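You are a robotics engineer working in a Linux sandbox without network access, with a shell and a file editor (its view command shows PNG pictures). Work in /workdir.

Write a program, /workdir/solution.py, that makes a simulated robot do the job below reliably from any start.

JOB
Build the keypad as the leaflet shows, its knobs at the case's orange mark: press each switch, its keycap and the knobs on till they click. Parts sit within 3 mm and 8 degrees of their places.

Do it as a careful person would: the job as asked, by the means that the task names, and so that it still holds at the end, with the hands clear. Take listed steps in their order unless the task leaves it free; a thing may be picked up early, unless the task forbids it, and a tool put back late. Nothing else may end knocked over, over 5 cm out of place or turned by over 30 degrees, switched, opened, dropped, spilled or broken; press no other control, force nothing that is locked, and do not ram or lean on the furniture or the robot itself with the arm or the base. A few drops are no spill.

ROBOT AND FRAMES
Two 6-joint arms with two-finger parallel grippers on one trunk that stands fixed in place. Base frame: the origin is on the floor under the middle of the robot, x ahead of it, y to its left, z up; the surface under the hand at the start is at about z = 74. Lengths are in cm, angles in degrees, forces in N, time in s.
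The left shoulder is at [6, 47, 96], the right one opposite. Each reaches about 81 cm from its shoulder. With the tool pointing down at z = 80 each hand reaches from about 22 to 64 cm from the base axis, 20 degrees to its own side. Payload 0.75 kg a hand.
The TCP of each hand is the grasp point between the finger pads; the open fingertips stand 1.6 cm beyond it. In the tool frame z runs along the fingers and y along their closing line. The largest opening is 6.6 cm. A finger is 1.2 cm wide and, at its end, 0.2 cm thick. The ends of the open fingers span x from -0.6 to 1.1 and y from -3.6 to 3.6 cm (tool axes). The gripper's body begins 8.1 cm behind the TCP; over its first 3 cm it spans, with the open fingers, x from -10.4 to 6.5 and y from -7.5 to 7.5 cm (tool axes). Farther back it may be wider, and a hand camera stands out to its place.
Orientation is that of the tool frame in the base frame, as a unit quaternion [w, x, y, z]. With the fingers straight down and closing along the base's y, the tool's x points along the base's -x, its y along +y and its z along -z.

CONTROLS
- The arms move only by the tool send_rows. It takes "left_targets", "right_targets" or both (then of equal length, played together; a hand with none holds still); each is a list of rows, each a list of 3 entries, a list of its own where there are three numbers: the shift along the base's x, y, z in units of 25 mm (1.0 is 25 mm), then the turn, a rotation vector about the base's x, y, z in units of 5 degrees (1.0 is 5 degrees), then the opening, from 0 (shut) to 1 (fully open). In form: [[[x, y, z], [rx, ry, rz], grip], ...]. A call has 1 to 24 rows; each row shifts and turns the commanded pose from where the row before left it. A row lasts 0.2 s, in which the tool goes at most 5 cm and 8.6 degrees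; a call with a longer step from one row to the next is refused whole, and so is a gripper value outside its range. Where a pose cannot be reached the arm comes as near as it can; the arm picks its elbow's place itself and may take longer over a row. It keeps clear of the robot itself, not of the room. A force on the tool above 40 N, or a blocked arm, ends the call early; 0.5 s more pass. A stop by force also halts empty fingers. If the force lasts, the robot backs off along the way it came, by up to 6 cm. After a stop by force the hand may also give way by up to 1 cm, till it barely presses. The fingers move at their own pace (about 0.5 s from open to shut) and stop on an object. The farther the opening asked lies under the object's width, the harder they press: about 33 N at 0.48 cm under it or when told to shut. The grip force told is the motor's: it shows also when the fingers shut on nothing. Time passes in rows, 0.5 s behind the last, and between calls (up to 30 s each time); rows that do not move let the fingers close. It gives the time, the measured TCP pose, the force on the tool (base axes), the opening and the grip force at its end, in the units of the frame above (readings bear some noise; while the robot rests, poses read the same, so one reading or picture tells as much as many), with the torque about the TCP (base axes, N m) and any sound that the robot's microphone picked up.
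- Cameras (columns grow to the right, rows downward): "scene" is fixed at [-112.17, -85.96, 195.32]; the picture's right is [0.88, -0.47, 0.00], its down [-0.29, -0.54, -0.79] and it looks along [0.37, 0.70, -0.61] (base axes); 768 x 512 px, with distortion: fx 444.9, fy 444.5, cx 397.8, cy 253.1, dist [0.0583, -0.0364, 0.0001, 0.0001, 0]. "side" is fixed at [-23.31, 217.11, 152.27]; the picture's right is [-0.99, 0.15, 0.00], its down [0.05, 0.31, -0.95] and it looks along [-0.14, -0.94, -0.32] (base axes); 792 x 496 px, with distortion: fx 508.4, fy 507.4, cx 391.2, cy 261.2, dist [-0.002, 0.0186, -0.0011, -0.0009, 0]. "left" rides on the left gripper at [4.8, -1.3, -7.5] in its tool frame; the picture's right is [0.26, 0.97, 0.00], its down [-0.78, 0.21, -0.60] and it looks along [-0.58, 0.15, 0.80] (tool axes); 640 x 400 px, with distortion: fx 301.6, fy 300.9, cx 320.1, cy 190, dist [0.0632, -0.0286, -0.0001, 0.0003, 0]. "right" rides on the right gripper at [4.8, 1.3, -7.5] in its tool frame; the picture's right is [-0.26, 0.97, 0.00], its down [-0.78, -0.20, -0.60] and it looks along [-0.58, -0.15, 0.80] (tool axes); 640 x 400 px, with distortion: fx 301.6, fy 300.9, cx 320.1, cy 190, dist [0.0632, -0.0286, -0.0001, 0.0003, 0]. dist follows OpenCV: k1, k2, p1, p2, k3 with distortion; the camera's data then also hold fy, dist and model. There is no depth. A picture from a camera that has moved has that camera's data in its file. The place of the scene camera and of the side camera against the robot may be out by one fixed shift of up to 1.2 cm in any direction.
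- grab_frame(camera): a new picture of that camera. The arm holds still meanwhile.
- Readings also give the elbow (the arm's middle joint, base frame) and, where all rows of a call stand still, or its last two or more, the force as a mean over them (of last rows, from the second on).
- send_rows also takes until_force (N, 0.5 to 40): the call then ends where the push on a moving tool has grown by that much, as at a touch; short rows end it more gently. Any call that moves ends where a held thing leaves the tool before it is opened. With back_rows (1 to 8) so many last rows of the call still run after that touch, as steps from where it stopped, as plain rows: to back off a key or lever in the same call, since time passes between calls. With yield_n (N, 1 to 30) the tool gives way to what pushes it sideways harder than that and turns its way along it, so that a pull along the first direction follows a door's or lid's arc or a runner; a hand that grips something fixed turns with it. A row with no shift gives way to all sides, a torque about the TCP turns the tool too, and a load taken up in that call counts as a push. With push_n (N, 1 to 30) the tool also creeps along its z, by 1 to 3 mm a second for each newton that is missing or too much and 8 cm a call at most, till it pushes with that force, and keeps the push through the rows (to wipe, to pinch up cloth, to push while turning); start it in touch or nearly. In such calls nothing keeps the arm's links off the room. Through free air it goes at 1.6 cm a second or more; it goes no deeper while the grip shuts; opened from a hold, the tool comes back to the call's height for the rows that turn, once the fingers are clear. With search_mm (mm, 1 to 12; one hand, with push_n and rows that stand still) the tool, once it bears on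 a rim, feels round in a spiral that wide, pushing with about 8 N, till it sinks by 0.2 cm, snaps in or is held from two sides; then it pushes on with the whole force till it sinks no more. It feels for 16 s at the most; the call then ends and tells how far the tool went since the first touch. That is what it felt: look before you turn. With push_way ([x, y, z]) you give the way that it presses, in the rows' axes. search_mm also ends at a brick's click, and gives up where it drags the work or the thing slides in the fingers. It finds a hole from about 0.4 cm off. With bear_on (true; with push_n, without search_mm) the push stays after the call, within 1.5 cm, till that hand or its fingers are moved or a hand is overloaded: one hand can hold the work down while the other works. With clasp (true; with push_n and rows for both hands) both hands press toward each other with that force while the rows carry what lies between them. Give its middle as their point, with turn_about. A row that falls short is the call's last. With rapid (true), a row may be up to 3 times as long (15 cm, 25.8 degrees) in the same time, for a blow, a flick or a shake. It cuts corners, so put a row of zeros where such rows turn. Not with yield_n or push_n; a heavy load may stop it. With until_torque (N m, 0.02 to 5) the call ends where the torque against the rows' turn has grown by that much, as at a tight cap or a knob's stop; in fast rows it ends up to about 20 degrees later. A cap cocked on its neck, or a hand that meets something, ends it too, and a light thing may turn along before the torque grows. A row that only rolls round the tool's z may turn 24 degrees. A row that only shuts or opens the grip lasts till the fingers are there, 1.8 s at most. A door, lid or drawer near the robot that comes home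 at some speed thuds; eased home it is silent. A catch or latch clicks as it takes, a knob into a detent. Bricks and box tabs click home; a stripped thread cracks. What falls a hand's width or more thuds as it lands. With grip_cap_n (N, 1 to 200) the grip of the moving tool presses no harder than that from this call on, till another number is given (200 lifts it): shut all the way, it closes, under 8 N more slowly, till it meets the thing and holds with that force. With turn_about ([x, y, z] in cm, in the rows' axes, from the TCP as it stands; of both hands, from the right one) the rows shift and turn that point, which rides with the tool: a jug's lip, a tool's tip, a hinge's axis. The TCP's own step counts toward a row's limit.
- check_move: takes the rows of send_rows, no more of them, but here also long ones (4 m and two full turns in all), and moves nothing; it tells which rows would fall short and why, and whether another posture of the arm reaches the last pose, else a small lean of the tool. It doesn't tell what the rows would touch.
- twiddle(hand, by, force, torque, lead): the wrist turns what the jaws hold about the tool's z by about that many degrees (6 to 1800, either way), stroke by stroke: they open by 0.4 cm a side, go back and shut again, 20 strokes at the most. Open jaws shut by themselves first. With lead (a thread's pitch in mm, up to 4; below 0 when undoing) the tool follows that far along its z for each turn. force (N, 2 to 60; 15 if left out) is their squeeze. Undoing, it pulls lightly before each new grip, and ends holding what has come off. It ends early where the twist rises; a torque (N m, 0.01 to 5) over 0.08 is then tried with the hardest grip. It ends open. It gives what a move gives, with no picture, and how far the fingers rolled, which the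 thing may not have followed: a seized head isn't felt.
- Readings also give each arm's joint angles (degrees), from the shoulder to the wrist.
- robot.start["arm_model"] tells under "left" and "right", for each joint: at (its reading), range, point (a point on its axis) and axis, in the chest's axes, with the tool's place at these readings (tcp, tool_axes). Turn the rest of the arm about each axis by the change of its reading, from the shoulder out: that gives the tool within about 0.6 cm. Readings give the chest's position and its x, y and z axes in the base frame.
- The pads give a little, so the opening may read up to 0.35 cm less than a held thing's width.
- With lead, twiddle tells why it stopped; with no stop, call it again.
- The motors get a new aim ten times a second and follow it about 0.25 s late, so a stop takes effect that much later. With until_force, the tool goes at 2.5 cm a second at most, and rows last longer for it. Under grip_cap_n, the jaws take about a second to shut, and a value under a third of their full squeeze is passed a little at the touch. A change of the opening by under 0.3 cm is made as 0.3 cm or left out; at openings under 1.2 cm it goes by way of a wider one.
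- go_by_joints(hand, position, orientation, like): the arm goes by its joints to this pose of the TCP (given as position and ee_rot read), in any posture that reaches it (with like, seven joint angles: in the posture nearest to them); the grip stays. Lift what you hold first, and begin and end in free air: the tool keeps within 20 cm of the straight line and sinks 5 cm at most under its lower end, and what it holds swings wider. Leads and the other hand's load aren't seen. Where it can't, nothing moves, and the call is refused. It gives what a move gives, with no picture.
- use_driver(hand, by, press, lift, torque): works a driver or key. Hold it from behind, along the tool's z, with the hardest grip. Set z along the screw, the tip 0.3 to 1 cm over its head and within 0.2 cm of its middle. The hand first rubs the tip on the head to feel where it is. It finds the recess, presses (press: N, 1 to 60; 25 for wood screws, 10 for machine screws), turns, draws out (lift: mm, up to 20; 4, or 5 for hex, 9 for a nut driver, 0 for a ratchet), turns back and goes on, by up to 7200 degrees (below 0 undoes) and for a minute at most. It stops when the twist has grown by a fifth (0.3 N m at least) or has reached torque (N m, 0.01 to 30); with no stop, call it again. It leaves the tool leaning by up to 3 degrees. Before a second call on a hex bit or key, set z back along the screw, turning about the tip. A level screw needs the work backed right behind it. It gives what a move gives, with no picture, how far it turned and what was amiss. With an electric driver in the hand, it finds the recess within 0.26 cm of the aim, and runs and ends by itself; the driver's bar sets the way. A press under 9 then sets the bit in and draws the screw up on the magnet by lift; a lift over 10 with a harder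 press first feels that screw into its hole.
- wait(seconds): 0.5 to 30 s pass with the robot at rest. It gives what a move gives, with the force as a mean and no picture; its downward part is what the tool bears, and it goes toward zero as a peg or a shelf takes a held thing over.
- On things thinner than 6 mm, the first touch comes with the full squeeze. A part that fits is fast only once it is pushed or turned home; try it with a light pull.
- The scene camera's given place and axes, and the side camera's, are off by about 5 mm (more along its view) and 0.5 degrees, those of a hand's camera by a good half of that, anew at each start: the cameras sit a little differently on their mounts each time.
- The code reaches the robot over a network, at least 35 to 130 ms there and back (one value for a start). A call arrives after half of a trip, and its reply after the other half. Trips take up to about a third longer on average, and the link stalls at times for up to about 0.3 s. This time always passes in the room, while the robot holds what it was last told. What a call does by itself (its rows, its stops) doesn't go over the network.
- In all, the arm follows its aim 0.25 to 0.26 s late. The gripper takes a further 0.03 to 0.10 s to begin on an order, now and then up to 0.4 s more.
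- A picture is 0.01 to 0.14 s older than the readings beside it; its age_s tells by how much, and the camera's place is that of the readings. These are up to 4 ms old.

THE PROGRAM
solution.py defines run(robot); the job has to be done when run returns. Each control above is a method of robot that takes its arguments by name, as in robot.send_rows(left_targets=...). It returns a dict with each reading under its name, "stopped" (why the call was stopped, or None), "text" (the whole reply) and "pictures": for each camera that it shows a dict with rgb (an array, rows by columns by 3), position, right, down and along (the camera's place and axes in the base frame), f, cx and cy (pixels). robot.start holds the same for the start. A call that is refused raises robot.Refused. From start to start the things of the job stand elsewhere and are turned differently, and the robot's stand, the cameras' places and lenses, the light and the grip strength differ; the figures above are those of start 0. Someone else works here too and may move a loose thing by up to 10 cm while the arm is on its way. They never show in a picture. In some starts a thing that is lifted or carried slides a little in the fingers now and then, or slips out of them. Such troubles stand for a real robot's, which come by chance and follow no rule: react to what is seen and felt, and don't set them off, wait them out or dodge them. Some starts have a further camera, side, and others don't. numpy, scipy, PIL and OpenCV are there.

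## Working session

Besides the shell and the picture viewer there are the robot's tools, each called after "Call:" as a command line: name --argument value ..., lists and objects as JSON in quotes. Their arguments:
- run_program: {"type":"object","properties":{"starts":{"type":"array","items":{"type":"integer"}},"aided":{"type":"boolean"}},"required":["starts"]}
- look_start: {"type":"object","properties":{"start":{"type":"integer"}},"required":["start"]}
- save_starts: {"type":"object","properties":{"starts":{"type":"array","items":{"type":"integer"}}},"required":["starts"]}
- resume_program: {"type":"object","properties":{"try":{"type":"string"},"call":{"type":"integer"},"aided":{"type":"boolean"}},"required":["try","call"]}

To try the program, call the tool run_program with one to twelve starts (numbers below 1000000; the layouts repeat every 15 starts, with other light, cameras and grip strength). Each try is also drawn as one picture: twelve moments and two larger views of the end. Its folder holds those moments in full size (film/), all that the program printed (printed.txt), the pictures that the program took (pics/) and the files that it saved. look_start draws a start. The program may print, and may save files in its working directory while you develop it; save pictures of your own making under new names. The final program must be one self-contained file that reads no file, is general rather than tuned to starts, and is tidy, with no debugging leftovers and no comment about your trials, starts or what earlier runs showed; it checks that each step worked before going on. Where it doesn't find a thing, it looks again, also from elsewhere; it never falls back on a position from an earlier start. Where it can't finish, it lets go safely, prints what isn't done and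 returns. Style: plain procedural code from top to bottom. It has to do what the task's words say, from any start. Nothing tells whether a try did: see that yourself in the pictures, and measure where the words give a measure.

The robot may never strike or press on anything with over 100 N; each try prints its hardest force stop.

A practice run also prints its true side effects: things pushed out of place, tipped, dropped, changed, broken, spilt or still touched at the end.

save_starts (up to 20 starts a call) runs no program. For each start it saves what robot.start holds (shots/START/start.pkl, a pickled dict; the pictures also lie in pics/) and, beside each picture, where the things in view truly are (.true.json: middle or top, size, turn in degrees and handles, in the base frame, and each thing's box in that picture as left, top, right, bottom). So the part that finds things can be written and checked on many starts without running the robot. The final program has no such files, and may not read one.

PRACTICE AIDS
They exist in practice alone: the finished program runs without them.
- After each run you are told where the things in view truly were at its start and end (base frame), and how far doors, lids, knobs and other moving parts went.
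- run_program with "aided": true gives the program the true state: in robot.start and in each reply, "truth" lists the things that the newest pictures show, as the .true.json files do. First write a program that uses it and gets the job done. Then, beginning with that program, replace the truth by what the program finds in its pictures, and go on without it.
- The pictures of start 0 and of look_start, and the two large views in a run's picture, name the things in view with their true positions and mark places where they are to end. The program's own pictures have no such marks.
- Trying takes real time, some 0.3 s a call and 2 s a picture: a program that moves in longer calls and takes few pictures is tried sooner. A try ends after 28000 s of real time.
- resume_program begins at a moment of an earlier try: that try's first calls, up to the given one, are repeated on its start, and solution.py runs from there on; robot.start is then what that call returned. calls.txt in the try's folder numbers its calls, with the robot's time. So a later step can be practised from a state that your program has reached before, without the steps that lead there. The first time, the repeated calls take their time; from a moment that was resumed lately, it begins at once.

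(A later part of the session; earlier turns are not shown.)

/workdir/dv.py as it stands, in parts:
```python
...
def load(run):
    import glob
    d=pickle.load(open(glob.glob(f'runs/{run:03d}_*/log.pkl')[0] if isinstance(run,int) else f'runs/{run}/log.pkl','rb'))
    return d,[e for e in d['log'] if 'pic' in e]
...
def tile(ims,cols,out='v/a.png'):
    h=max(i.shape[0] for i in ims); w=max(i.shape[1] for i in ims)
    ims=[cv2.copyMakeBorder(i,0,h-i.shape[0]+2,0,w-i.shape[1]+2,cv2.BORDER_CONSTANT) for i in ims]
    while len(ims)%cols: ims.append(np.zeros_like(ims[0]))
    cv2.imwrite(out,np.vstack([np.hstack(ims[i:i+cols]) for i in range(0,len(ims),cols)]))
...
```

View /workdir/v/a.png

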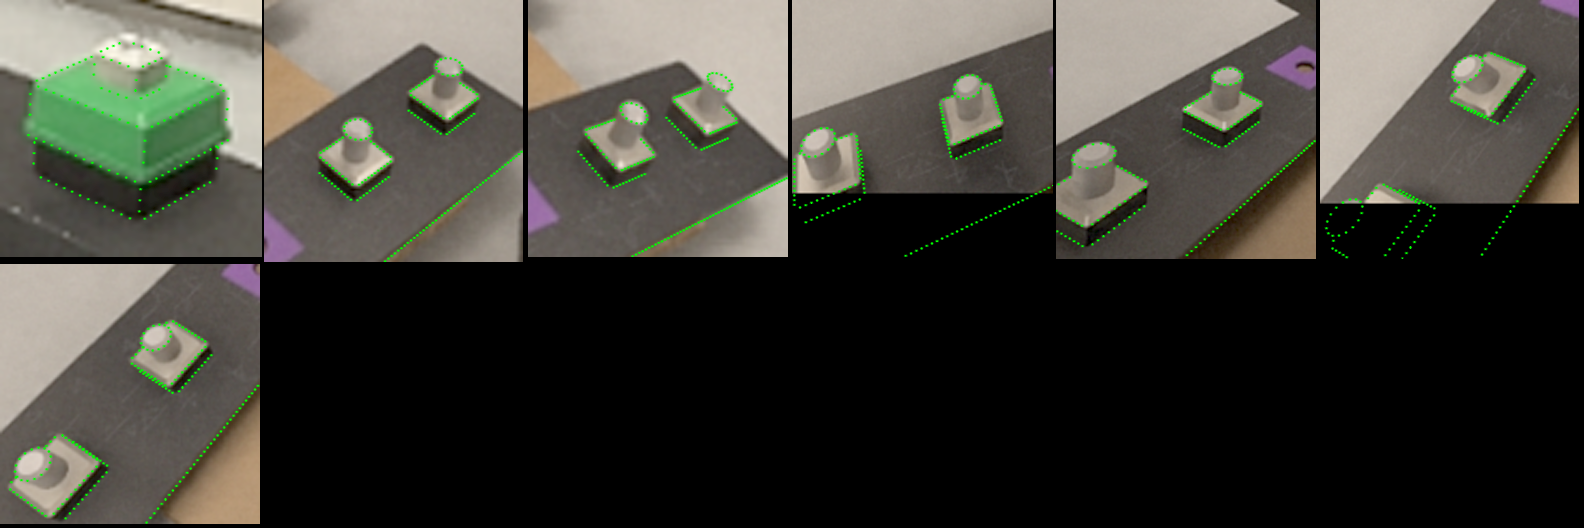

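```bash
cd /workdir; ls; ls runs; cat kin.py; cat common.py; cat exp.py
```

```text
an1.py
ba1.pkl
ba1.py
ba2.py
ba3.py
ba4.py
cal1.py
cal2.py
cams5.pkl
cams8.pkl
common.py
dv.py
ef.py
exp.py
kin.py
mont.py
pics
runs
shots
solution.py
start0
v
002_start0
003_start0
005_start0
006_start3
007_start3
008_start22
import numpy as np, pickle
from scipy.spatial.transform import Rotation as Rot
def R_of(q): return Rot.from_quat([q[1],q[2],q[3],q[0]]).as_matrix()
def rotv(v):
    a=np.linalg.norm(v)
    if a<1e-12: return np.eye(3)
    k=v/a; K=np.array([[0,-k[2],k[1]],[k[2],0,-k[0]],[-k[1],k[0],0]])
    return np.eye(3)+np.sin(a)*K+(1-np.cos(a))*K@K
def logR(R): return Rot.from_matrix(R).as_rotvec()
IDX=[0,1,3,4,5,6]
def arm(model):
    ax=np.array(model['axis'])[IDX]; ax/=np.linalg.norm(ax,axis=1)[:,None]
    u,_,v=np.linalg.svd(np.array(model['tool_axes']).T)
    return dict(at=np.radians(model['at'])[IDX],pt=np.array(model['point'])[IDX]+[0,0,96],ax=ax,tcp=np.array(model['tcp'])+[0,0,96],R=u@v)
def fk(a,q):
    R=np.eye(3); t=np.zeros(3); P=[];A=[]
    for j in range(6):
        P.append(R@a['pt'][j]+t); A.append(R@a['ax'][j])
        Q=rotv(a['ax'][j]*(q[j]-a['at'][j]))
        t=R@(a['pt'][j]-Q@a['pt'][j])+t; R=R@Q
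    p=R@a['tcp']+t; A=np.array(A)
    J=np.vstack([np.cross(A,p-np.array(P)).T,A.T])
    return p,R@a['R'],J
def ik(a,p,R,q):
    q=q.copy()
    for i in range(20):
        pp,RR,J=fk(a,q); e=np.r_[p-pp,logR(R@RR.T)]
        q+=np.linalg.solve(J,e)
        if np.abs(e).max()<1e-6:break
    return q
DOWN=np.array([[-1.,0,0],[0,1,0],[0,0,-1]])
def rz(a): return Rot.from_euler('z',a,degrees=True).as_matrix()
def ry(a): return Rot.from_euler('y',a,degrees=True).as_matrix()
def rx(a): return Rot.from_euler('x',a,degrees=True).as_matrix()
def tool(yaw,lean=0,side=0): return rz(yaw)@rx(side)@ry(-lean)@DOWN
G={}
def init(robot):
    s=robot.start
    G.update(robot=robot,log=[],last=s,cmd={h:[np.array(s[h+'_position']),DOWN.copy() if s['time_s']==0 else R_of(s[h+'_ee_rot'])] for h in('left','right')},grip={'left':1.,'right':1.},
      arm={h:arm(s['arm_model'][h]) for h in('left','right')} if 'arm_model' in s else None,n=0)
def note(tag,h,r,**kw):
    G['log'].append(dict(tag=tag,h=h,cmd=[x.copy() for x in G['cmd'][h]],r={k:v for k,v in r.items() if k!='pictures'},**kw))
    if h+'_position' in r: G['last']=r
def move(h,p,R=None,g=None,step=2.0,tag='mv',still=0,**kw):
    cmd=G['cmd']; p=np.array(p,float)
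    if R is None: R=cmd[h][1]
    if g is not None: G['grip'][h]=g
    g=G['grip'][h]
    d=p-cmd[h][0]; rv=np.degrees(logR(R@cmd[h][1].T))
    n=int(max(1,np.ceil(np.linalg.norm(d)/step),np.ceil(np.linalg.norm(rv)/7)))
    rows=[[list(d/n/2.5),list(rv/n/5),g]]*n+[[[0,0,0],[0,0,0],g]]*still
    for i in range(0,len(rows),24): r=G['robot'].send_rows(**{h+'_targets':rows[i:i+24]},**kw)
    cmd[h]=[p,R]; note(tag,h,r)
    return r
def wait(h,t,tag='wait'):
    r=G['robot'].wait(seconds=t); note(tag,h,r); return r
def snap(h,tag='pic'):
    r=G['robot'].grab_frame(camera=h)
    G['log'].append(dict(tag=tag,h=h,pic=r['pictures'][h],r={k:v for k,v in G['last'].items() if k!='pictures'},truth=r.get('truth')))
    return r
def done():
    pickle.dump(dict(log=G['log'],start=G['robot'].start),open('log.pkl','wb'))
def reach(h,p,R):
    w=np.array(p)-R[:,2]*19.97-np.array([6,47 if h=='left' else -47,96])
    return np.linalg.norm(w)
def truth(r):
    out={}
    for t in r['truth']:
        n=t['name']
        out[n+'2' if n in out else n]=t
    return out
def view(h,target,yaw,lean,dist,side=0):
    R=tool(yaw,lean,side); cam=np.array([4.8,-1.3 if h=='left' else 1.3,-7.5]); ray=np.array([-0.33,0.1 if h=='left' else -0.1,0.94])
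    return np.array(target)-R@(cam+ray*dist),R
def run(robot):
    init(robot); rng=np.random.default_rng(1)
    T=truth(robot.start)
    move('right',[35,-35,92],tool(0)); move('left',[35,35,92],tool(0))
    for h,p in(('left',[30,50,84]),('right',[32,-35,82])):
        move(h,p,tool(0,-20),step=1,still=4)
        for g in(1,.8,.6,.45,.3,.2):
            move(h,p,g=g,still=6); snap(h,'finger')
        move(h,[35,p[1],92],tool(0),g=1)
    def tour(h,targets,n,dr):
        sh=np.array([6,47 if h=='left' else -47])
        for t in targets:
            az=np.degrees(np.arctan2(*(t[:2]-sh)[::-1])); views=[]
            for k in range(30000):
                yaw=az+rng.uniform(-120,120); lean=rng.uniform(-10,45); side=rng.uniform(-15,15)
                p,R=view(h,t,yaw,lean,rng.uniform(*dr),side)
                if reach(h,p,R)<59 and p[2]-abs(R[2,1])*3.5>t[2]+3.8 and p[0]>27 and (p+R@[-10.4,0,-10])[0]>24: views.append((yaw,p,R))
                if len(views)==n: break
            for yaw,p,R in sorted(views,key=lambda v:v[0]):
                p0,R0=G['cmd'][h]
                if np.linalg.norm(logR(R@R0.T))>1.5:
                    pm=np.r_[sh+(t[:2]-sh)/np.linalg.norm(t[:2]-sh)*42,92]
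                    move(h,pm,R0); move(h,pm,tool(az)); move(h,pm,R)
                move(h,p,R,step=0.7,still=5); snap(h)
            p0,R0=G['cmd'][h]; pm=np.r_[sh+(t[:2]-sh)/np.linalg.norm(t[:2]-sh)*42,92]
            move(h,pm,R0); move(h,pm,tool(az))
    c=lambda n:np.array(T[n]['centre'])
    tour('right',[c('purple keycap'),c('blue keycap'),np.array([57.9,-4.,75.6]),np.array([43.6,-10.5,74.8])],8,(11.5,15))
    done()
```

```bash
cd /workdir; cat dv.py; cat ef.py
```

```text
import pickle,cv2,numpy as np
np.set_printoptions(precision=3,suppress=True,linewidth=200)
def load(run):
    import glob
    d=pickle.load(open(glob.glob(f'runs/{run:03d}_*/log.pkl')[0] if isinstance(run,int) else f'runs/{run}/log.pkl','rb'))
    return d,[e for e in d['log'] if 'pic' in e]
def zoom(rgb,box,s,lines=(),pts=(),gamma=1.0,flip=True,ticks=True):
    x0,y0,x1,y1=[int(b) for b in box]
    pad=cv2.copyMakeBorder(rgb,400,400,400,400,cv2.BORDER_CONSTANT)
    im=cv2.resize(np.ascontiguousarray(pad[y0+400:y1+400,x0+400:x1+400,::-1]),None,fx=s,fy=s,interpolation=cv2.INTER_CUBIC)
    if gamma!=1: im=(255*(im/255.)**gamma).astype(np.uint8)
    f=lambda u:np.round(((np.clip(np.array(u),-3000,3000)-[x0,y0]+0.5)*s-0.5)*16).astype(np.int32)
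    for u,c in lines: cv2.polylines(im,[f(u)],False,c,1,cv2.LINE_AA,4)
    for u,c in pts:
        for v in f(u): cv2.circle(im,tuple(int(a) for a in v),10,c,-1,cv2.LINE_AA,4)
    if flip: im=np.ascontiguousarray(im[::-1,::-1])
    if ticks:
        st=20 if s>2.5 else 50
        for x in range((x0//st+1)*st,x1,st):
            X=int((x1-x-0.5)*s if flip else (x-x0+.5)*s); cv2.line(im,(X,0),(X,6),(0,255,255)); cv2.putText(im,str(x),(X-10,16),0,0.35,(0,255,255))
        for y in range((y0//st+1)*st,y1,st):
            Y=int((y1-y-0.5)*s if flip else (y-y0+.5)*s); cv2.line(im,(0,Y),(6,Y),(0,255,255)); cv2.putText(im,str(y),(8,Y+4),0,0.35,(0,255,255))
    return im
def tile(ims,cols,out='v/a.png'):
    h=max(i.shape[0] for i in ims); w=max(i.shape[1] for i in ims)
    ims=[cv2.copyMakeBorder(i,0,h-i.shape[0]+2,0,w-i.shape[1]+2,cv2.BORDER_CONSTANT) for i in ims]
    while len(ims)%cols: ims.append(np.zeros_like(ims[0]))
    cv2.imwrite(out,np.vstack([np.hstack(ims[i:i+cols]) for i in range(0,len(ims),cols)]))
def campose(pic):
    u,_,v=np.linalg.svd(np.array([pic['right'],pic['down'],pic['along']]).T); T=np.eye(4); T[:3,:3]=u@v; T[:3,3]=pic['position']; return T
def proj(pic,Xc):
    x=Xc[...,0]/Xc[...,2]; y=Xc[...,1]/Xc[...,2]; k1,k2,p1,p2,k3=pic['dist']; r=np.minimum(x*x+y*y,2.5); g=1+r*(k1+r*(k2+r*k3))
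    return np.stack([pic['f']*(x*g+2*p1*x*y+p2*(r+2*x*x))+pic['cx'],pic['fy']*(y*g+p1*(r+2*y*y)+2*p2*x*y)+pic['cy']],-1)
def ap(T,X): return np.asarray(X)@T[:3,:3].T+T[:3,3]
def pose(x,y,z,yaw):
    c,s=np.cos(np.radians(yaw)),np.sin(np.radians(yaw)); return np.array([[c,-s,0,x],[s,c,0,y],[0,0,1,z],[0,0,0,1.]])
inv=np.linalg.inv
def rect(cx,cy,hx,hy,z): return np.array([[cx-hx,cy-hy,z],[cx+hx,cy-hy,z],[cx+hx,cy+hy,z],[cx-hx,cy+hy,z],[cx-hx,cy-hy,z]],float)
def tr(e):
    out={}
    for t in e['truth']:
        n=t['name']; out[n+'2' if n in out else n]=t
    return out
from dv import *
from kin import rotv,logR
from scipy.optimize import least_squares
def unproj(pic,u):
    K=np.array([[pic['f'],0,pic['cx']],[0,pic['fy'],pic['cy']],[0,0,1]])
    x=cv2.undistortPoints(np.array(u,float).reshape(-1,1,2),K,np.array(pic['dist'],float)).reshape(-1,2)
    return np.c_[x,np.ones(len(x))]
def se3(v):
    T=np.eye(4); T[:3,:3]=rotv(np.array(v[3:6],float)); T[:3,3]=v[:3]; return T
def vec(T): return np.r_[T[:3,3],np.degrees(logR(T[:3,:3]))]
def loop(P): return np.stack([P[:-1],P[1:]],1)
def samples(segs,step):
    I=[];S=[]
    for i,(a,b) in enumerate(segs):
        n=max(1,int(np.linalg.norm(b-a)/step)-1); I+=[i]*n; S+=list((np.arange(n)+1)/(n+1))
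    return np.array(I),np.array(S)
def pts(segs,I,S):
    d=segs[I,1]-segs[I,0]; return segs[I,0]+d*S[:,None],d/np.linalg.norm(d,axis=1)[:,None]
def measure(pic,T,X,D,L,mask=None,pol=None,minimum=3):
    img=pic.setdefault('_f',pic['rgb'].astype(np.float32))
    Xc=ap(T,X); u=proj(pic,Xc); t=proj(pic,ap(T,X+D*0.01))-u; t/=np.linalg.norm(t,axis=1)[:,None]+1e-12; n=np.c_[-t[:,1],t[:,0]]
    k=np.arange(-L-1.5,L+1.6,0.5)
    pr=0
    for w in(-1,0,1):
        g=(u[:,None]+n[:,None]*k[None,:,None]+t[:,None]*w).astype(np.float32)
        pr=pr+cv2.remap(img,g[...,0],g[...,1],cv2.INTER_CUBIC,borderMode=cv2.BORDER_REPLICATE)/3
    gr=(pr[:,3:]-pr[:,:-3])/1.5; kk=(k[3:]+k[:-3])/2; m=np.linalg.norm(gr,axis=2)/1.73
    if pol is not None: m=m*((gr.sum(2)*pol[:,None])>=0)
    pk=(m[:,1:-1]>=m[:,:-2])&(m[:,1:-1]>m[:,2:])
    sc=np.sqrt(m[:,1:-1])*pk*np.exp(-0.5*(kk[1:-1]/(0.8*L))**2); j=sc.argmax(1)+1; r=np.arange(len(u))
    a,b,c=m[r,j-1],m[r,j],m[r,j+1]; off=kk[j]+0.25*(a-c)/np.minimum(a-2*b+c,-1e-6)*(sc.max(1)>0)
    ok=(sc.max(1)>0)&(b>minimum)&(Xc[:,2]>1)&(u[:,0]>3)&(u[:,0]<img.shape[1]-4)&(u[:,1]>3)&(u[:,1]<img.shape[0]-4)
    v=u+n*off[:,None]
    if mask is not None:
        for q in (u,v):
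            ui=np.clip(np.round(q).astype(int),0,[img.shape[1]-1,img.shape[0]-1]); ok&=~mask[ui[:,1],ui[:,0]]
    return v,n,ok,b
def fitpose(pic,T,X,D,mask,Ls=(8,5,3,2,2),pol=None,vis=None):
    for L in Ls:
        v,n,ok,b=measure(pic,T,X,D,L,mask,pol)
        if vis is not None: ok&=vis(inv(T)[:3,3])
        f=lambda p:np.r_[((proj(pic,ap(se3(p)@T,X[ok]))-v[ok])*n[ok]).sum(1),p*[.5,.5,.5,10,10,10]]
        s=least_squares(f,np.zeros(6),loss='cauchy',f_scale=L/4,x_scale=[1,1,1,.05,.05,.05]); T=se3(s.x)@T
    return T,np.median(np.abs(s.fun)),ok.sum()
def fmask(P,h):
    m=np.sort(np.array([e['pic']['rgb'].max(2) for e in P if e['h']==h]),0)[-3]<85
    return cv2.dilate(cv2.morphologyEx(m.astype(np.uint8),cv2.MORPH_CLOSE,np.ones((15,15))),np.ones((7,7)))>0
HUE=dict(red=2,yellow=44,green=125,blue=218,purple=285)
def blobs(rgb,amin=40):
    g=np.median(rgb[rgb.max(2)>70],axis=0); im=np.clip(rgb/g*0.55,0,1).astype(np.float32); hsv=cv2.cvtColor(im,cv2.COLOR_RGB2HSV); out={}
    for c,h in HUE.items():
        m=(np.abs((hsv[...,0]-h+180)%360-180)<(10 if c in('red','yellow') else 25))&(hsv[...,1]>(0.6 if c in('red','yellow') else 0.4))&(hsv[...,2]>0.2)
        n,lab,st,ce=cv2.connectedComponentsWithStats(m.astype(np.uint8)); out[c]=[ce[i] for i in range(1,n) if st[i,4]>amin and st[i,1]>0]
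    return out
class Sol: pass
def gn(f,z,scale=None,n=6,damp=1e-6):
    z=np.array(z,float)
    for it in range(n):
        r=f(z); J=np.array([(f(z+e*1e-5)-r)/1e-5 for e in np.eye(len(z))]).T
        w=np.ones(len(r)) if scale is None else 1/(1+(r/scale)**2)
        H=J.T@(J*w[:,None])+damp*np.eye(len(z)); z=z-np.linalg.solve(H,J.T@(w*r))
    s=Sol(); s.x=z; s.fun=f(z); s.sd=np.sqrt(np.diag(inv(H))); return s
def triang(obs):
    A=0;b=0
    for C,pic,u in obs:
        r=C[:3,:3]@unproj(pic,u)[0]; r/=np.linalg.norm(r); N=np.eye(3)-np.outer(r,r); A=A+N; b=b+N@C[:3,3]
    return np.linalg.solve(A,b)
def onplane(C,pic,u,k,val):
    r=unproj(pic,u)@C[:3,:3].T; return C[:3,3]+r*((val-C[k,3])/r[:,k])[:,None]
def ring(x0,x1,y0,y1,z): return np.array([[x0,y0,z],[x1,y0,z],[x1,y1,z],[x0,y1,z]],float)
def sq(h,z,x=0,hy=None):
    hy=h if hy is None else hy
    return ring(x-h,x+h,-hy,hy,z)
def circ(r,z,x=0,n=24):
    a=np.arange(n)*2*np.pi/n; return np.c_[x+r*np.cos(a),r*np.sin(a),np.full(n,z)]
def outline(r): return np.stack([r,np.roll(r,-1,0)],1)
def posts(a,b): return np.stack([a,b],1)
def planes(a,b):
    n=np.cross(np.roll(a,-1,0)-a,b-a); n/=np.linalg.norm(n,axis=1)[:,None]
    return np.vstack([np.c_[n,-(n*a).sum(1)],[0,0,-1,a[0,2]],[0,0,1,-b[0,2]]])
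def hidden(solids,X,eye,shrink=0.01):
    h=np.zeros(len(X),bool)
    for pl in solids:
        a=X@pl[:,:3].T+pl[:,3]+shrink; b=(eye-X)@pl[:,:3].T; b=np.where(np.abs(b)<1e-9,1e-9,b); t=-a/b
        h|=np.maximum(np.where(b<0,t,-1e9).max(1),0)<np.minimum(np.where(b>0,t,1e9).min(1),1)
    return h
def shapeba(views,model,p0,names,step=0.2,Ls=(4,3,2,2),prior=(.05,.002),sd=0.15,minimum=3):
    p=np.array(p0,float); Ts=[v[1] for v in views]; z=np.r_[p,np.zeros(6*len(Ts))]; n0=len(p)
    for L in Ls:
        segs,sol=model(z[:n0]); I,S=samples(segs,step); X,D=pts(segs,I,S); M=[]
        for k,(pic,T,mask) in enumerate(views):
            T=se3(z[n0+6*k:][:6])@T; v,n,ok,b=measure(pic,T,X,D,L,mask,minimum=minimum); M.append((v,n,ok&~hidden(sol,X,inv(T)[:3,3])))
        def f(z):
            X=pts(model(z[:n0])[0],I,S)[0]
            return np.concatenate([((proj(views[k][0],ap(se3(z[n0+6*k:][:6])@Ts[k],X[ok]))-v[ok])*n[ok]).sum(1) for k,(v,n,ok) in enumerate(M)]+[(z[:n0]-p0)/sd*.3]*10+[(z[n0:].reshape(-1,6)/np.repeat(prior,3)).ravel()*.3]*10)
        s=gn(f,z,L/3,3); z=s.x
    print({n:round(float(v),3) for n,v in zip(names,z)},'med',np.median(np.abs(s.fun)).round(3)); print('sd',s.sd[:n0])
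    return z[:n0],[se3(z[n0+6*k:][:6])@T for k,T in enumerate(Ts)]
def overlay(pic,T,segs,sol,at,rad,size,gamma=0.7,step=0.1):
    I,S=samples(segs,step); X,D=pts(segs,I,S); X=X[~hidden(sol,X,inv(T)[:3,3])]
    u=proj(pic,ap(T,at)); r=300*rad/ap(T,at)[2]
    return zoom(pic['rgb'],(u[0]-r,u[1]-r,u[0]+r,u[1]+r),size/2/r,pts=[(proj(pic,ap(T,X)),(0,255,0))],gamma=gamma,ticks=False)
```

View /workdir/start0/pics/000_scene.png

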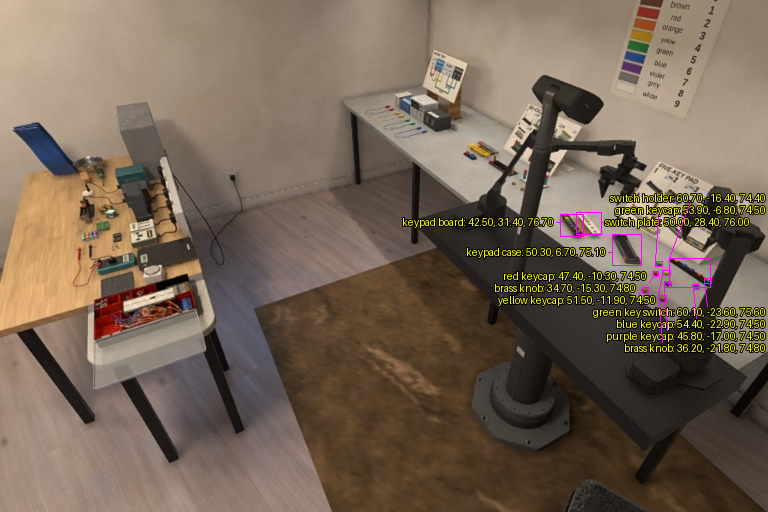

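```bash
cd /workdir; cat ba2.py ba3.py; python -c "
import pickle,json
for s in range(15):
    import glob
    T={}
    for f in glob.glob(f'shots/{s}/pics/*.true.json'):
        j=json.load(open(f))
        th=j if isinstance(j,list) else j.get('things',j)
        for t in th:
            T[(t['name'],tuple(t.get('centre',t.get('middle',t.get('top',[])))))]=t
    if s==0:
        for k,t in T.items(): print(t)
"
```

```text
from ef import *
d,P=load(5); C=pickle.load(open('cams5.pkl','rb')); Tc=pose(50.3,6.7,74,-123); mask=fmask(P,'left')
par=dict(x=0,y=0,z=0,yaw=0,hs=1.2,px=8.6,py=1.6,hp=1.45,xi=9.06,yi=2.06,xo=9.56,yo=2.56,xe=6.6,hc=1.9,ht=2.2,ch=.2,o0=5.8,o1=8.6,oy0=2.7,oy1=3.,oz0=.3,oz1=.8,sx=10,sy=3.1,bz=0.05)
def model(p):
    x,y,z,yaw,hs,px,py,hp,xi,yi,xo,yo,xe,hc,ht,ch,o0,o1,oy0,oy1,oz0,oz1,sx,sy,bz=p
    E=[outline(sq(sx,bz,0,sy)),outline(sq(sx,hs-.05,0,sy)),outline(sq(px,hs,0,py)),outline(sq(px,hp,0,py)),outline(ring(o0,o1,-oy1,-oy0,hs)),outline(np.array([[o0,-sy,oz0],[o1,-sy,oz0],[o1,-sy,oz1],[o0,-sy,oz1]]))]
    S=[(sq(sx,bz,0,sy),sq(sx,hs-.05,0,sy)),(sq(px,hs,0,py),sq(px,hp,0,py))]
    U=lambda xi,yi,z:np.array([[xe,-yo,z],[xo,-yo,z],[xo,yo,z],[xe,yo,z],[xe,yi,z],[xi,yi,z],[xi,-yi,z],[xe,-yi,z]])
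    for s in(1,-1):
        m=np.array([s,s,1])
        E+=[outline(U(xi,yi,hs))*m,outline(U(xi,yi,hc))[4:7]*m,outline(U(xi+ch,yi+ch,ht))*m,posts(U(xi,yi,hs),U(xi,yi,hc))[[0,1,2,3,4,7]]*m]
        for a,b in(((xi,xo,-yo,yo),(xi+ch,xo,-yo,yo)),((xe,xo,yi,yo),(xe,xo,yi+ch,yo)),((xe,xo,-yo,-yi),(xe,xo,-yo,-yi-ch))):
            S+=[(ring(*a,hs)*m,ring(*a,hc)*m),(ring(*a,hc)*m,ring(*b,ht)*m)]
    T=pose(x,y,z,yaw*5)
    return ap(T,np.concatenate(E)),[planes(ap(T,a),ap(T,b)) for a,b in S]
ids=[24,25,26,27,28,29,30,31,32,33]
p,Ts=shapeba([(P[i]['pic'],inv(C[i])@Tc,mask) for i in ids],model,list(par.values()),list(par),Ls=(5,4,3,2,1.5),minimum=2)
tile([overlay(P[i]['pic'],Ts[ids.index(i)],*model(p),[x,0,1.3],3.8,450,0.6,0.2) for i,x in((25,-8.5),(27,-8.5),(31,8.5),(24,8.5),(28,8.5),(33,-8.5))],3)
from ef import *
from kin import R_of
def T_of(p,R): T=np.eye(4); T[:3,:3]=R; T[:3,3]=p; return T
S=[pickle.load(open(f'shots/{i}/start.pkl','rb')) for i in list(range(15))+[15,22,37,1000]]
M={}
for h in('left','right'):
    Ms=[inv(T_of(s[h+'_position'],R_of(s[h+'_ee_rot'])))@campose(s['pictures'][h]) for s in S]; M[h]=np.mean(Ms,0); print(np.array2string(M[h][:3],precision=4),np.std(Ms,0).max())
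d,P=load(8)
a=lambda X,Y,k:(500-(X-782*(k%2)-39)/1.95,250-(Y-450*(k//2)-97)/1.95)
cor={'A+':[(197,338),(1063,316),(311,758),(1123,752)],'B+':[(200,398),(1072,375),(322,816),(1137,808)],'A-':[(583,244),(1294,262),(485,717),(1238,723)],'B-':[(611,293),(1318,312),(507,768),(1260,776)]}
for n,us in cor.items():
    s=1 if n[1]=='+' else -1
    print(n,triang([(pose(0,-s*P[i]['r']['right_gripper_width']/2,0,0)@M['right'],P[i]['pic'],a(*u,k)) for k,(i,u) in enumerate(zip((6,8,9,10),us))]))
for h in M:
    print(h,np.array([vec(inv(M[h])@inv(T_of(s[h+'_position'],R_of(s[h+'_ee_rot'])))@campose(s['pictures'][h])) for s in S]).std(0))
    V=np.array([vec(inv(M[h])@inv(T_of(e['r'][h+'_position'],R_of(e['r'][h+'_ee_rot'])))@campose(e['pic'])) for e in P if e['h']==h]); print('  run',V.mean(0),V.std(0))
par=dict(xa=.2,xb=1.2,zt=1.08,y0=0,da=0.15,ox=.1,oy=.5,th=.1,mx=0,my=0,mz=0,yr=-.12,dy=0)
def fingers(p,w,far=None):
    xa,xb,zt,y0,da,ox,oy,th,mx,my,mz,yr,dy=p; E=[]
    for s in(1,-1):
        y=w/2+y0
        E+=[[[xa,s*y,zt],[xb,s*y,zt]],[[xa,s*y,zt],[xa-3*da,s*(y+3*dy),zt-3]],[[xb,s*(y+th),zt],[xb+2*ox,s*(y+th+2*oy),zt-2]]]
    return np.array(E)
z=np.array(list(par.values())); z0=z.copy(); I,Sx=samples(fingers(z,6),0.1)
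def Tm(z,h): return inv(M[h])@(pose(*z[8:11],0) if h=='left' else pose(0,z[11],0,0))
ids=[0,1,2,3,6,7,8,9]
for L in(14,10,6,4,2,2):
    Ms=[measure(P[i]['pic'],Tm(z,P[i]['h']),*pts(fingers(z,P[i]['r'][P[i]['h']+'_gripper_width']),I,Sx),L,minimum=15) for i in ids]
    f=lambda z:np.concatenate([((proj(P[i]['pic'],ap(Tm(z,P[i]['h']),pts(fingers(z,P[i]['r'][P[i]['h']+'_gripper_width']),I,Sx)[0][ok]))-v[ok])*n[ok]).sum(1) for i,(v,n,ok,b) in zip(ids,Ms)]+[(z-z0)*.3]+[[(z[7]-.1)*30,z[12]*0]]*50)
    s=gn(f,z,L/3); z=s.x
print(dict(zip(par,z.round(3).tolist())),np.median(np.abs(s.fun)),s.sd)
X,D=pts(fingers(z,6.59),I,Sx)
for h in M:
    out=[]
    for st in S:
        pic=st['pictures'][h]; m=np.zeros(6)
        for L in(25,20,14,10,6,3,2):
            v,n,ok,b=measure(pic,inv(M[h])@se3(m),X,D,L,minimum=12)
            s=gn(lambda m:np.r_[((proj(pic,ap(inv(M[h])@se3(m),X[ok]))-v[ok])*n[ok]).sum(1),np.tile(m*[.3,.3,.3,30,30,30],20)],m,L/3); m=s.x
        out.append(np.r_[vec(se3(m)),np.median(np.abs(s.fun[:ok.sum()]))])
    print(h,np.mean(out,0),np.std(out,0),np.max(out,0)[-1],out[0])
    print(np.array(out)[:,[0,1,2,5,6]].T.round(2))
ims=[]
for i in(0,3,6,9):
    X,D=pts(fingers(z,P[i]['r'][P[i]['h']+'_gripper_width']),I,Sx); ims.append(zoom(P[i]['pic']['rgb'],(120,70,520,270),1.7,pts=[(proj(P[i]['pic'],ap(Tm(z,P[i]['h']),X)),(0,255,0))],gamma=.5))
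tile(ims,2)
{'name': 'keypad case', 'centre': [50.3, 6.7, 75.1], 'size': [20.0, 6.2, 2.2], 'yaw': -123.0, 'tilt': 0, 'foot_top_z': [74.0, 76.2], 'box': [215, 128, 332, 234]}
{'name': 'keypad board', 'centre': [42.5, 31.4, 76.7], 'size': [18.0, 4.0, 1.8], 'yaw': -112.0, 'tilt': 0, 'foot_top_z': [75.8, 77.5], 'box': [395, 144, 428, 172]}
{'name': 'switch plate', 'centre': [50.0, 28.4, 76.0], 'size': [18.0, 4.0, 0.5], 'yaw': -112.0, 'tilt': 0, 'foot_top_z': [75.8, 76.3], 'box': [358, 182, 417, 239]}
{'name': 'red key switch', 'centre': [60.4, -20.0, 75.6], 'size': [1.6, 1.6, 1.8], 'yaw': -95.0, 'tilt': 0, 'foot_top_z': [74.7, 76.5]}
{'name': 'yellow key switch', 'centre': [61.3, -9.3, 75.6], 'size': [1.6, 1.6, 1.8], 'yaw': -95.0, 'tilt': 0, 'foot_top_z': [74.7, 76.5], 'box': [165, 214, 174, 225]}
{'name': 'green key switch', 'centre': [60.1, -23.6, 75.6], 'size': [1.6, 1.6, 1.8], 'yaw': -95.0, 'tilt': 0, 'foot_top_z': [74.7, 76.5]}
{'name': 'blue key switch', 'centre': [61.0, -12.8, 75.6], 'size': [1.6, 1.6, 1.8], 'yaw': -95.0, 'tilt': 0, 'foot_top_z': [74.7, 76.5]}
{'name': 'purple key switch', 'centre': [60.7, -16.4, 75.6], 'size': [1.6, 1.6, 1.8], 'yaw': -95.0, 'tilt': 0, 'foot_top_z': [74.7, 76.5]}
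{'name': 'red keycap', 'centre': [47.4, -10.3, 74.5], 'size': [1.8, 1.8, 1.1], 'yaw': 129.0, 'tilt': 0, 'foot_top_z': [74.0, 75.1]}
{'name': 'yellow keycap', 'centre': [51.5, -11.9, 74.5], 'size': [1.8, 1.8, 1.1], 'yaw': 167.0, 'tilt': 0, 'foot_top_z': [74.0, 75.1]}
{'name': 'green keycap', 'centre': [53.9, -6.8, 74.5], 'size': [1.8, 1.8, 1.1], 'yaw': -24.0, 'tilt': 0, 'foot_top_z': [74.0, 75.1], 'box': [185, 177, 196, 191]}
{'name': 'blue keycap', 'centre': [54.4, -22.9, 74.5], 'size': [1.8, 1.8, 1.1], 'yaw': 54.0, 'tilt': 0, 'foot_top_z': [74.0, 75.1]}
{'name': 'purple keycap', 'centre': [45.8, -17.0, 74.5], 'size': [1.8, 1.8, 1.1], 'yaw': -3.0, 'tilt': 0, 'foot_top_z': [74.0, 75.1]}
{'name': 'brass knob', 'centre': [34.7, -15.3, 74.8], 'size': [2.0, 2.0, 1.6], 'yaw': -86.0, 'tilt': 0, 'foot_top_z': [74.0, 75.6], 'box': [104, 21, 130, 43]}
{'name': 'brass knob', 'centre': [36.2, -21.8, 74.8], 'size': [2.0, 2.0, 1.6], 'yaw': -85.0, 'tilt': 0, 'foot_top_z': [74.0, 75.6], 'box': [42, 17, 70, 39]}
{'name': 'switch holder', 'centre': [60.7, -16.4, 74.4], 'size': [18.4, 2.8, 0.9], 'yaw': -95.0, 'tilt': 0, 'foot_top_z': [74.0, 74.9], 'box': [170, 209, 184, 226]}
```

```bash
cd /workdir; cat > lay.py <<'E'
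import pickle,json,glob,numpy as np
def layout(s):
    T={}
    for f in glob.glob(f'shots/{s}/pics/*.true.json'):
        j=json.load(open(f))
        th=j if isinstance(j,list) else j.get('things',j)
        for t in th:
            T[(t['name'],tuple(t['centre']))]=t
    out={}
    for (n,c),t in sorted(T.items()):
        out[n+'2' if n in out else n]=t
    return out
if __name__=='__main__':
  for s in range(15):
    T=layout(s)
    f=lambda n:'%s(%.1f,%.1f,%d)'%(n.split()[-1][:5] if 'cap' not in n else n[0],*T[n]['centre'][:2],T[n]['yaw']) if n in T else '-'
    print(s,' '.join(f(n) for n in['keypad case','keypad board','switch plate','switch holder']+[c+' keycap' for c in'red yellow green blue purple'.split()]+['brass knob','brass knob2']))
    ex=[n for n in T if not any(k in n for k in('key','switch','knob'))]
    if ex: print('   ',[(n,T[n]['centre'],T[n]['size'],T[n]['yaw']) for n in ex])
E
python lay.py; python -c "
from dv import *
ims=[]
for s in (0,3,7):
    st=pickle.load(open(f'shots/{s}/start.pkl','rb'))
    for h in('left','right'): ims.append(st['pictures'][h]['rgb'][::-1,::-1,::-1].copy())
tile(ims,2)
"
```

```text
0 case(50.3,6.7,-123) board(42.5,31.4,-112) plate(50.0,28.4,-112) holde(60.7,-16.4,-95) r(47.4,-10.3,129) y(51.5,-11.9,167) g(53.9,-6.8,-24) b(54.4,-22.9,54) p(45.8,-17.0,-3) knob(34.7,-15.3,-86) knob2(36.2,-21.8,-85)
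1 case(55.5,2.9,-140) board(56.4,24.7,-84) plate(64.3,25.5,-84) holde(57.9,-26.8,-102) r(57.8,-12.5,160) y(45.5,-19.6,-68) g(52.5,-10.1,-111) - p(42.7,-25.4,-96) knob(30.7,-15.4,-44) knob2(47.1,-26.3,28)
    [('plate rest', [60.4, 25.1, 74.9], [14.0, 11.0, 1.8], -84.0)]
2 case(45.5,9.4,164) board(39.2,29.9,-117) plate(46.3,26.3,-117) - r(46.4,-10.8,117) y(40.6,-14.3,93) g(55.0,-1.7,137) b(53.4,-34.9,6) p(52.7,-18.2,-65) knob(29.5,-14.1,138) knob2(47.4,-5.9,-122)
    [('plate rest', [42.8, 28.1, 74.9], [14.0, 11.0, 1.8], -117.0)]
3 case(50.0,12.3,-28) board(36.4,30.2,-56) plate(43.0,34.8,-56) holde(60.4,-17.2,-93) r(47.4,-9.7,98) y(44.8,-21.3,103) g(58.2,0.3,110) b(47.1,-16.8,-82) p(39.8,-19.3,-73) knob(38.9,-4.3,-19) knob2(47.2,-4.1,-9)
    [('plate rest', [39.7, 32.5, 74.9], [14.0, 11.0, 1.8], -56.0)]
4 case(53.2,1.1,-19) board(48.3,23.0,-123) plate(55.0,18.7,-123) holde(61.3,-27.0,-117) r(48.5,-16.0,-86) y(35.3,-28.2,108) g(48.0,-9.1,176) b(41.8,-38.0,-159) p(43.2,-31.1,-116) knob(41.7,-26.6,-143) knob2(48.4,-22.3,-107)
5 case(52.5,3.6,-15) board(50.5,28.1,-72) plate(58.1,30.5,-72) holde(60.7,-21.3,-102) r(44.2,-6.0,3) y(43.1,-21.8,-59) - b(49.4,-29.5,-40) p(51.9,-21.4,123) knob(39.8,-15.7,132) knob2(53.7,-15.4,-92)
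    [('plate rest', [54.3, 29.3, 74.9], [14.0, 11.0, 1.8], -72.0)]
6 case(46.5,6.2,-163) board(56.0,30.6,-78) plate(63.8,32.3,-78) holde(64.0,-14.4,-81) r(37.6,-2.6,-147) y(58.4,-22.3,-105) g(42.8,-5.6,73) b(47.4,-34.5,-75) p(46.9,-11.0,8) knob(55.9,-6.7,-114) -
    [('plate rest', [59.9, 31.4, 74.9], [14.0, 11.0, 1.8], -78.0)]
7 case(51.0,18.0,89) board(46.5,42.3,-97) plate(54.4,41.4,-97) holde(58.5,1.4,-96) r(45.1,-2.9,-95) y(36.6,-9.8,-40) g(40.6,4.8,72) b(53.4,-15.4,144) p(40.9,-6.4,-128) knob(31.3,-3.7,-163) knob2(43.6,-10.5,12)
8 case(51.7,8.7,-57) board(43.8,34.1,-65) plate(51.0,37.5,-65) holde(59.5,-12.8,-81) r(33.4,1.8,9) y(35.8,-15.0,-97) g(49.7,-5.5,-121) b(62.0,-26.8,-165) p(51.5,-22.7,-97) knob(28.5,-16.9,129) knob2(40.7,-8.8,-166)
9 case(52.0,4.7,-131) board(41.8,28.7,-93) plate(49.8,28.3,-93) holde(59.5,-21.5,-90) r(37.6,-12.3,46) y(49.2,-22.4,158) g(53.2,-12.6,-9) b(43.8,-32.1,-107) p(46.7,-7.9,-127) knob(35.5,-2.7,-130) knob2(42.5,-12.2,-166)
10 case(46.3,3.5,147) board(52.1,31.6,-104) plate(59.9,29.7,-104) holde(62.4,-20.3,-89) r(56.6,-14.4,-65) y(49.5,-18.8,-26) g(47.2,-12.7,-138) b(45.5,-31.8,161) p(51.1,-24.9,70) knob(44.9,-22.1,122) knob2(56.9,-8.2,-128)
11 case(52.7,14.5,165) board(40.2,35.2,-96) plate(48.2,34.3,-96) holde(60.0,-18.8,-86) r(37.5,-6.9,-173) y(46.9,-19.7,107) g(55.1,5.8,128) b(61.9,-31.8,113) p(51.9,-5.2,107) knob(40.2,1.7,-9) knob2(41.2,-14.3,-11)
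12 case(43.1,-1.0,-7) board(51.2,21.1,-100) plate(59.0,19.8,-100) holde(63.0,-20.6,-97) r(44.8,-25.1,114) y(55.5,-21.1,42) g(57.1,-8.1,-134) b(56.3,-28.2,95) p(54.6,-14.2,3) knob(39.3,-22.6,84) knob2(46.5,-18.8,-127)
13 case(48.1,13.2,-157) board(52.1,35.1,-83) plate(60.1,36.0,-83) holde(63.1,-19.8,-80) r(46.5,-14.9,-161) y(51.8,-22.6,94) g(57.1,1.1,81) - p(56.5,-21.1,-105) knob(36.1,-16.6,66) knob2(40.1,-3.2,64)
    [('plate rest', [56.1, 35.6, 74.9], [14.0, 11.0, 1.8], -83.0)]
14 case(50.3,6.9,-4) board(49.5,37.2,-101) plate(57.4,35.6,-101) holde(58.1,-19.9,-80) r(43.3,-2.7,-167) y(43.8,-24.5,1) g(52.7,-3.8,38) b(62.2,-35.4,27) p(50.2,-18.7,77) knob(40.9,-9.1,175) knob2(49.5,-13.9,172)
```

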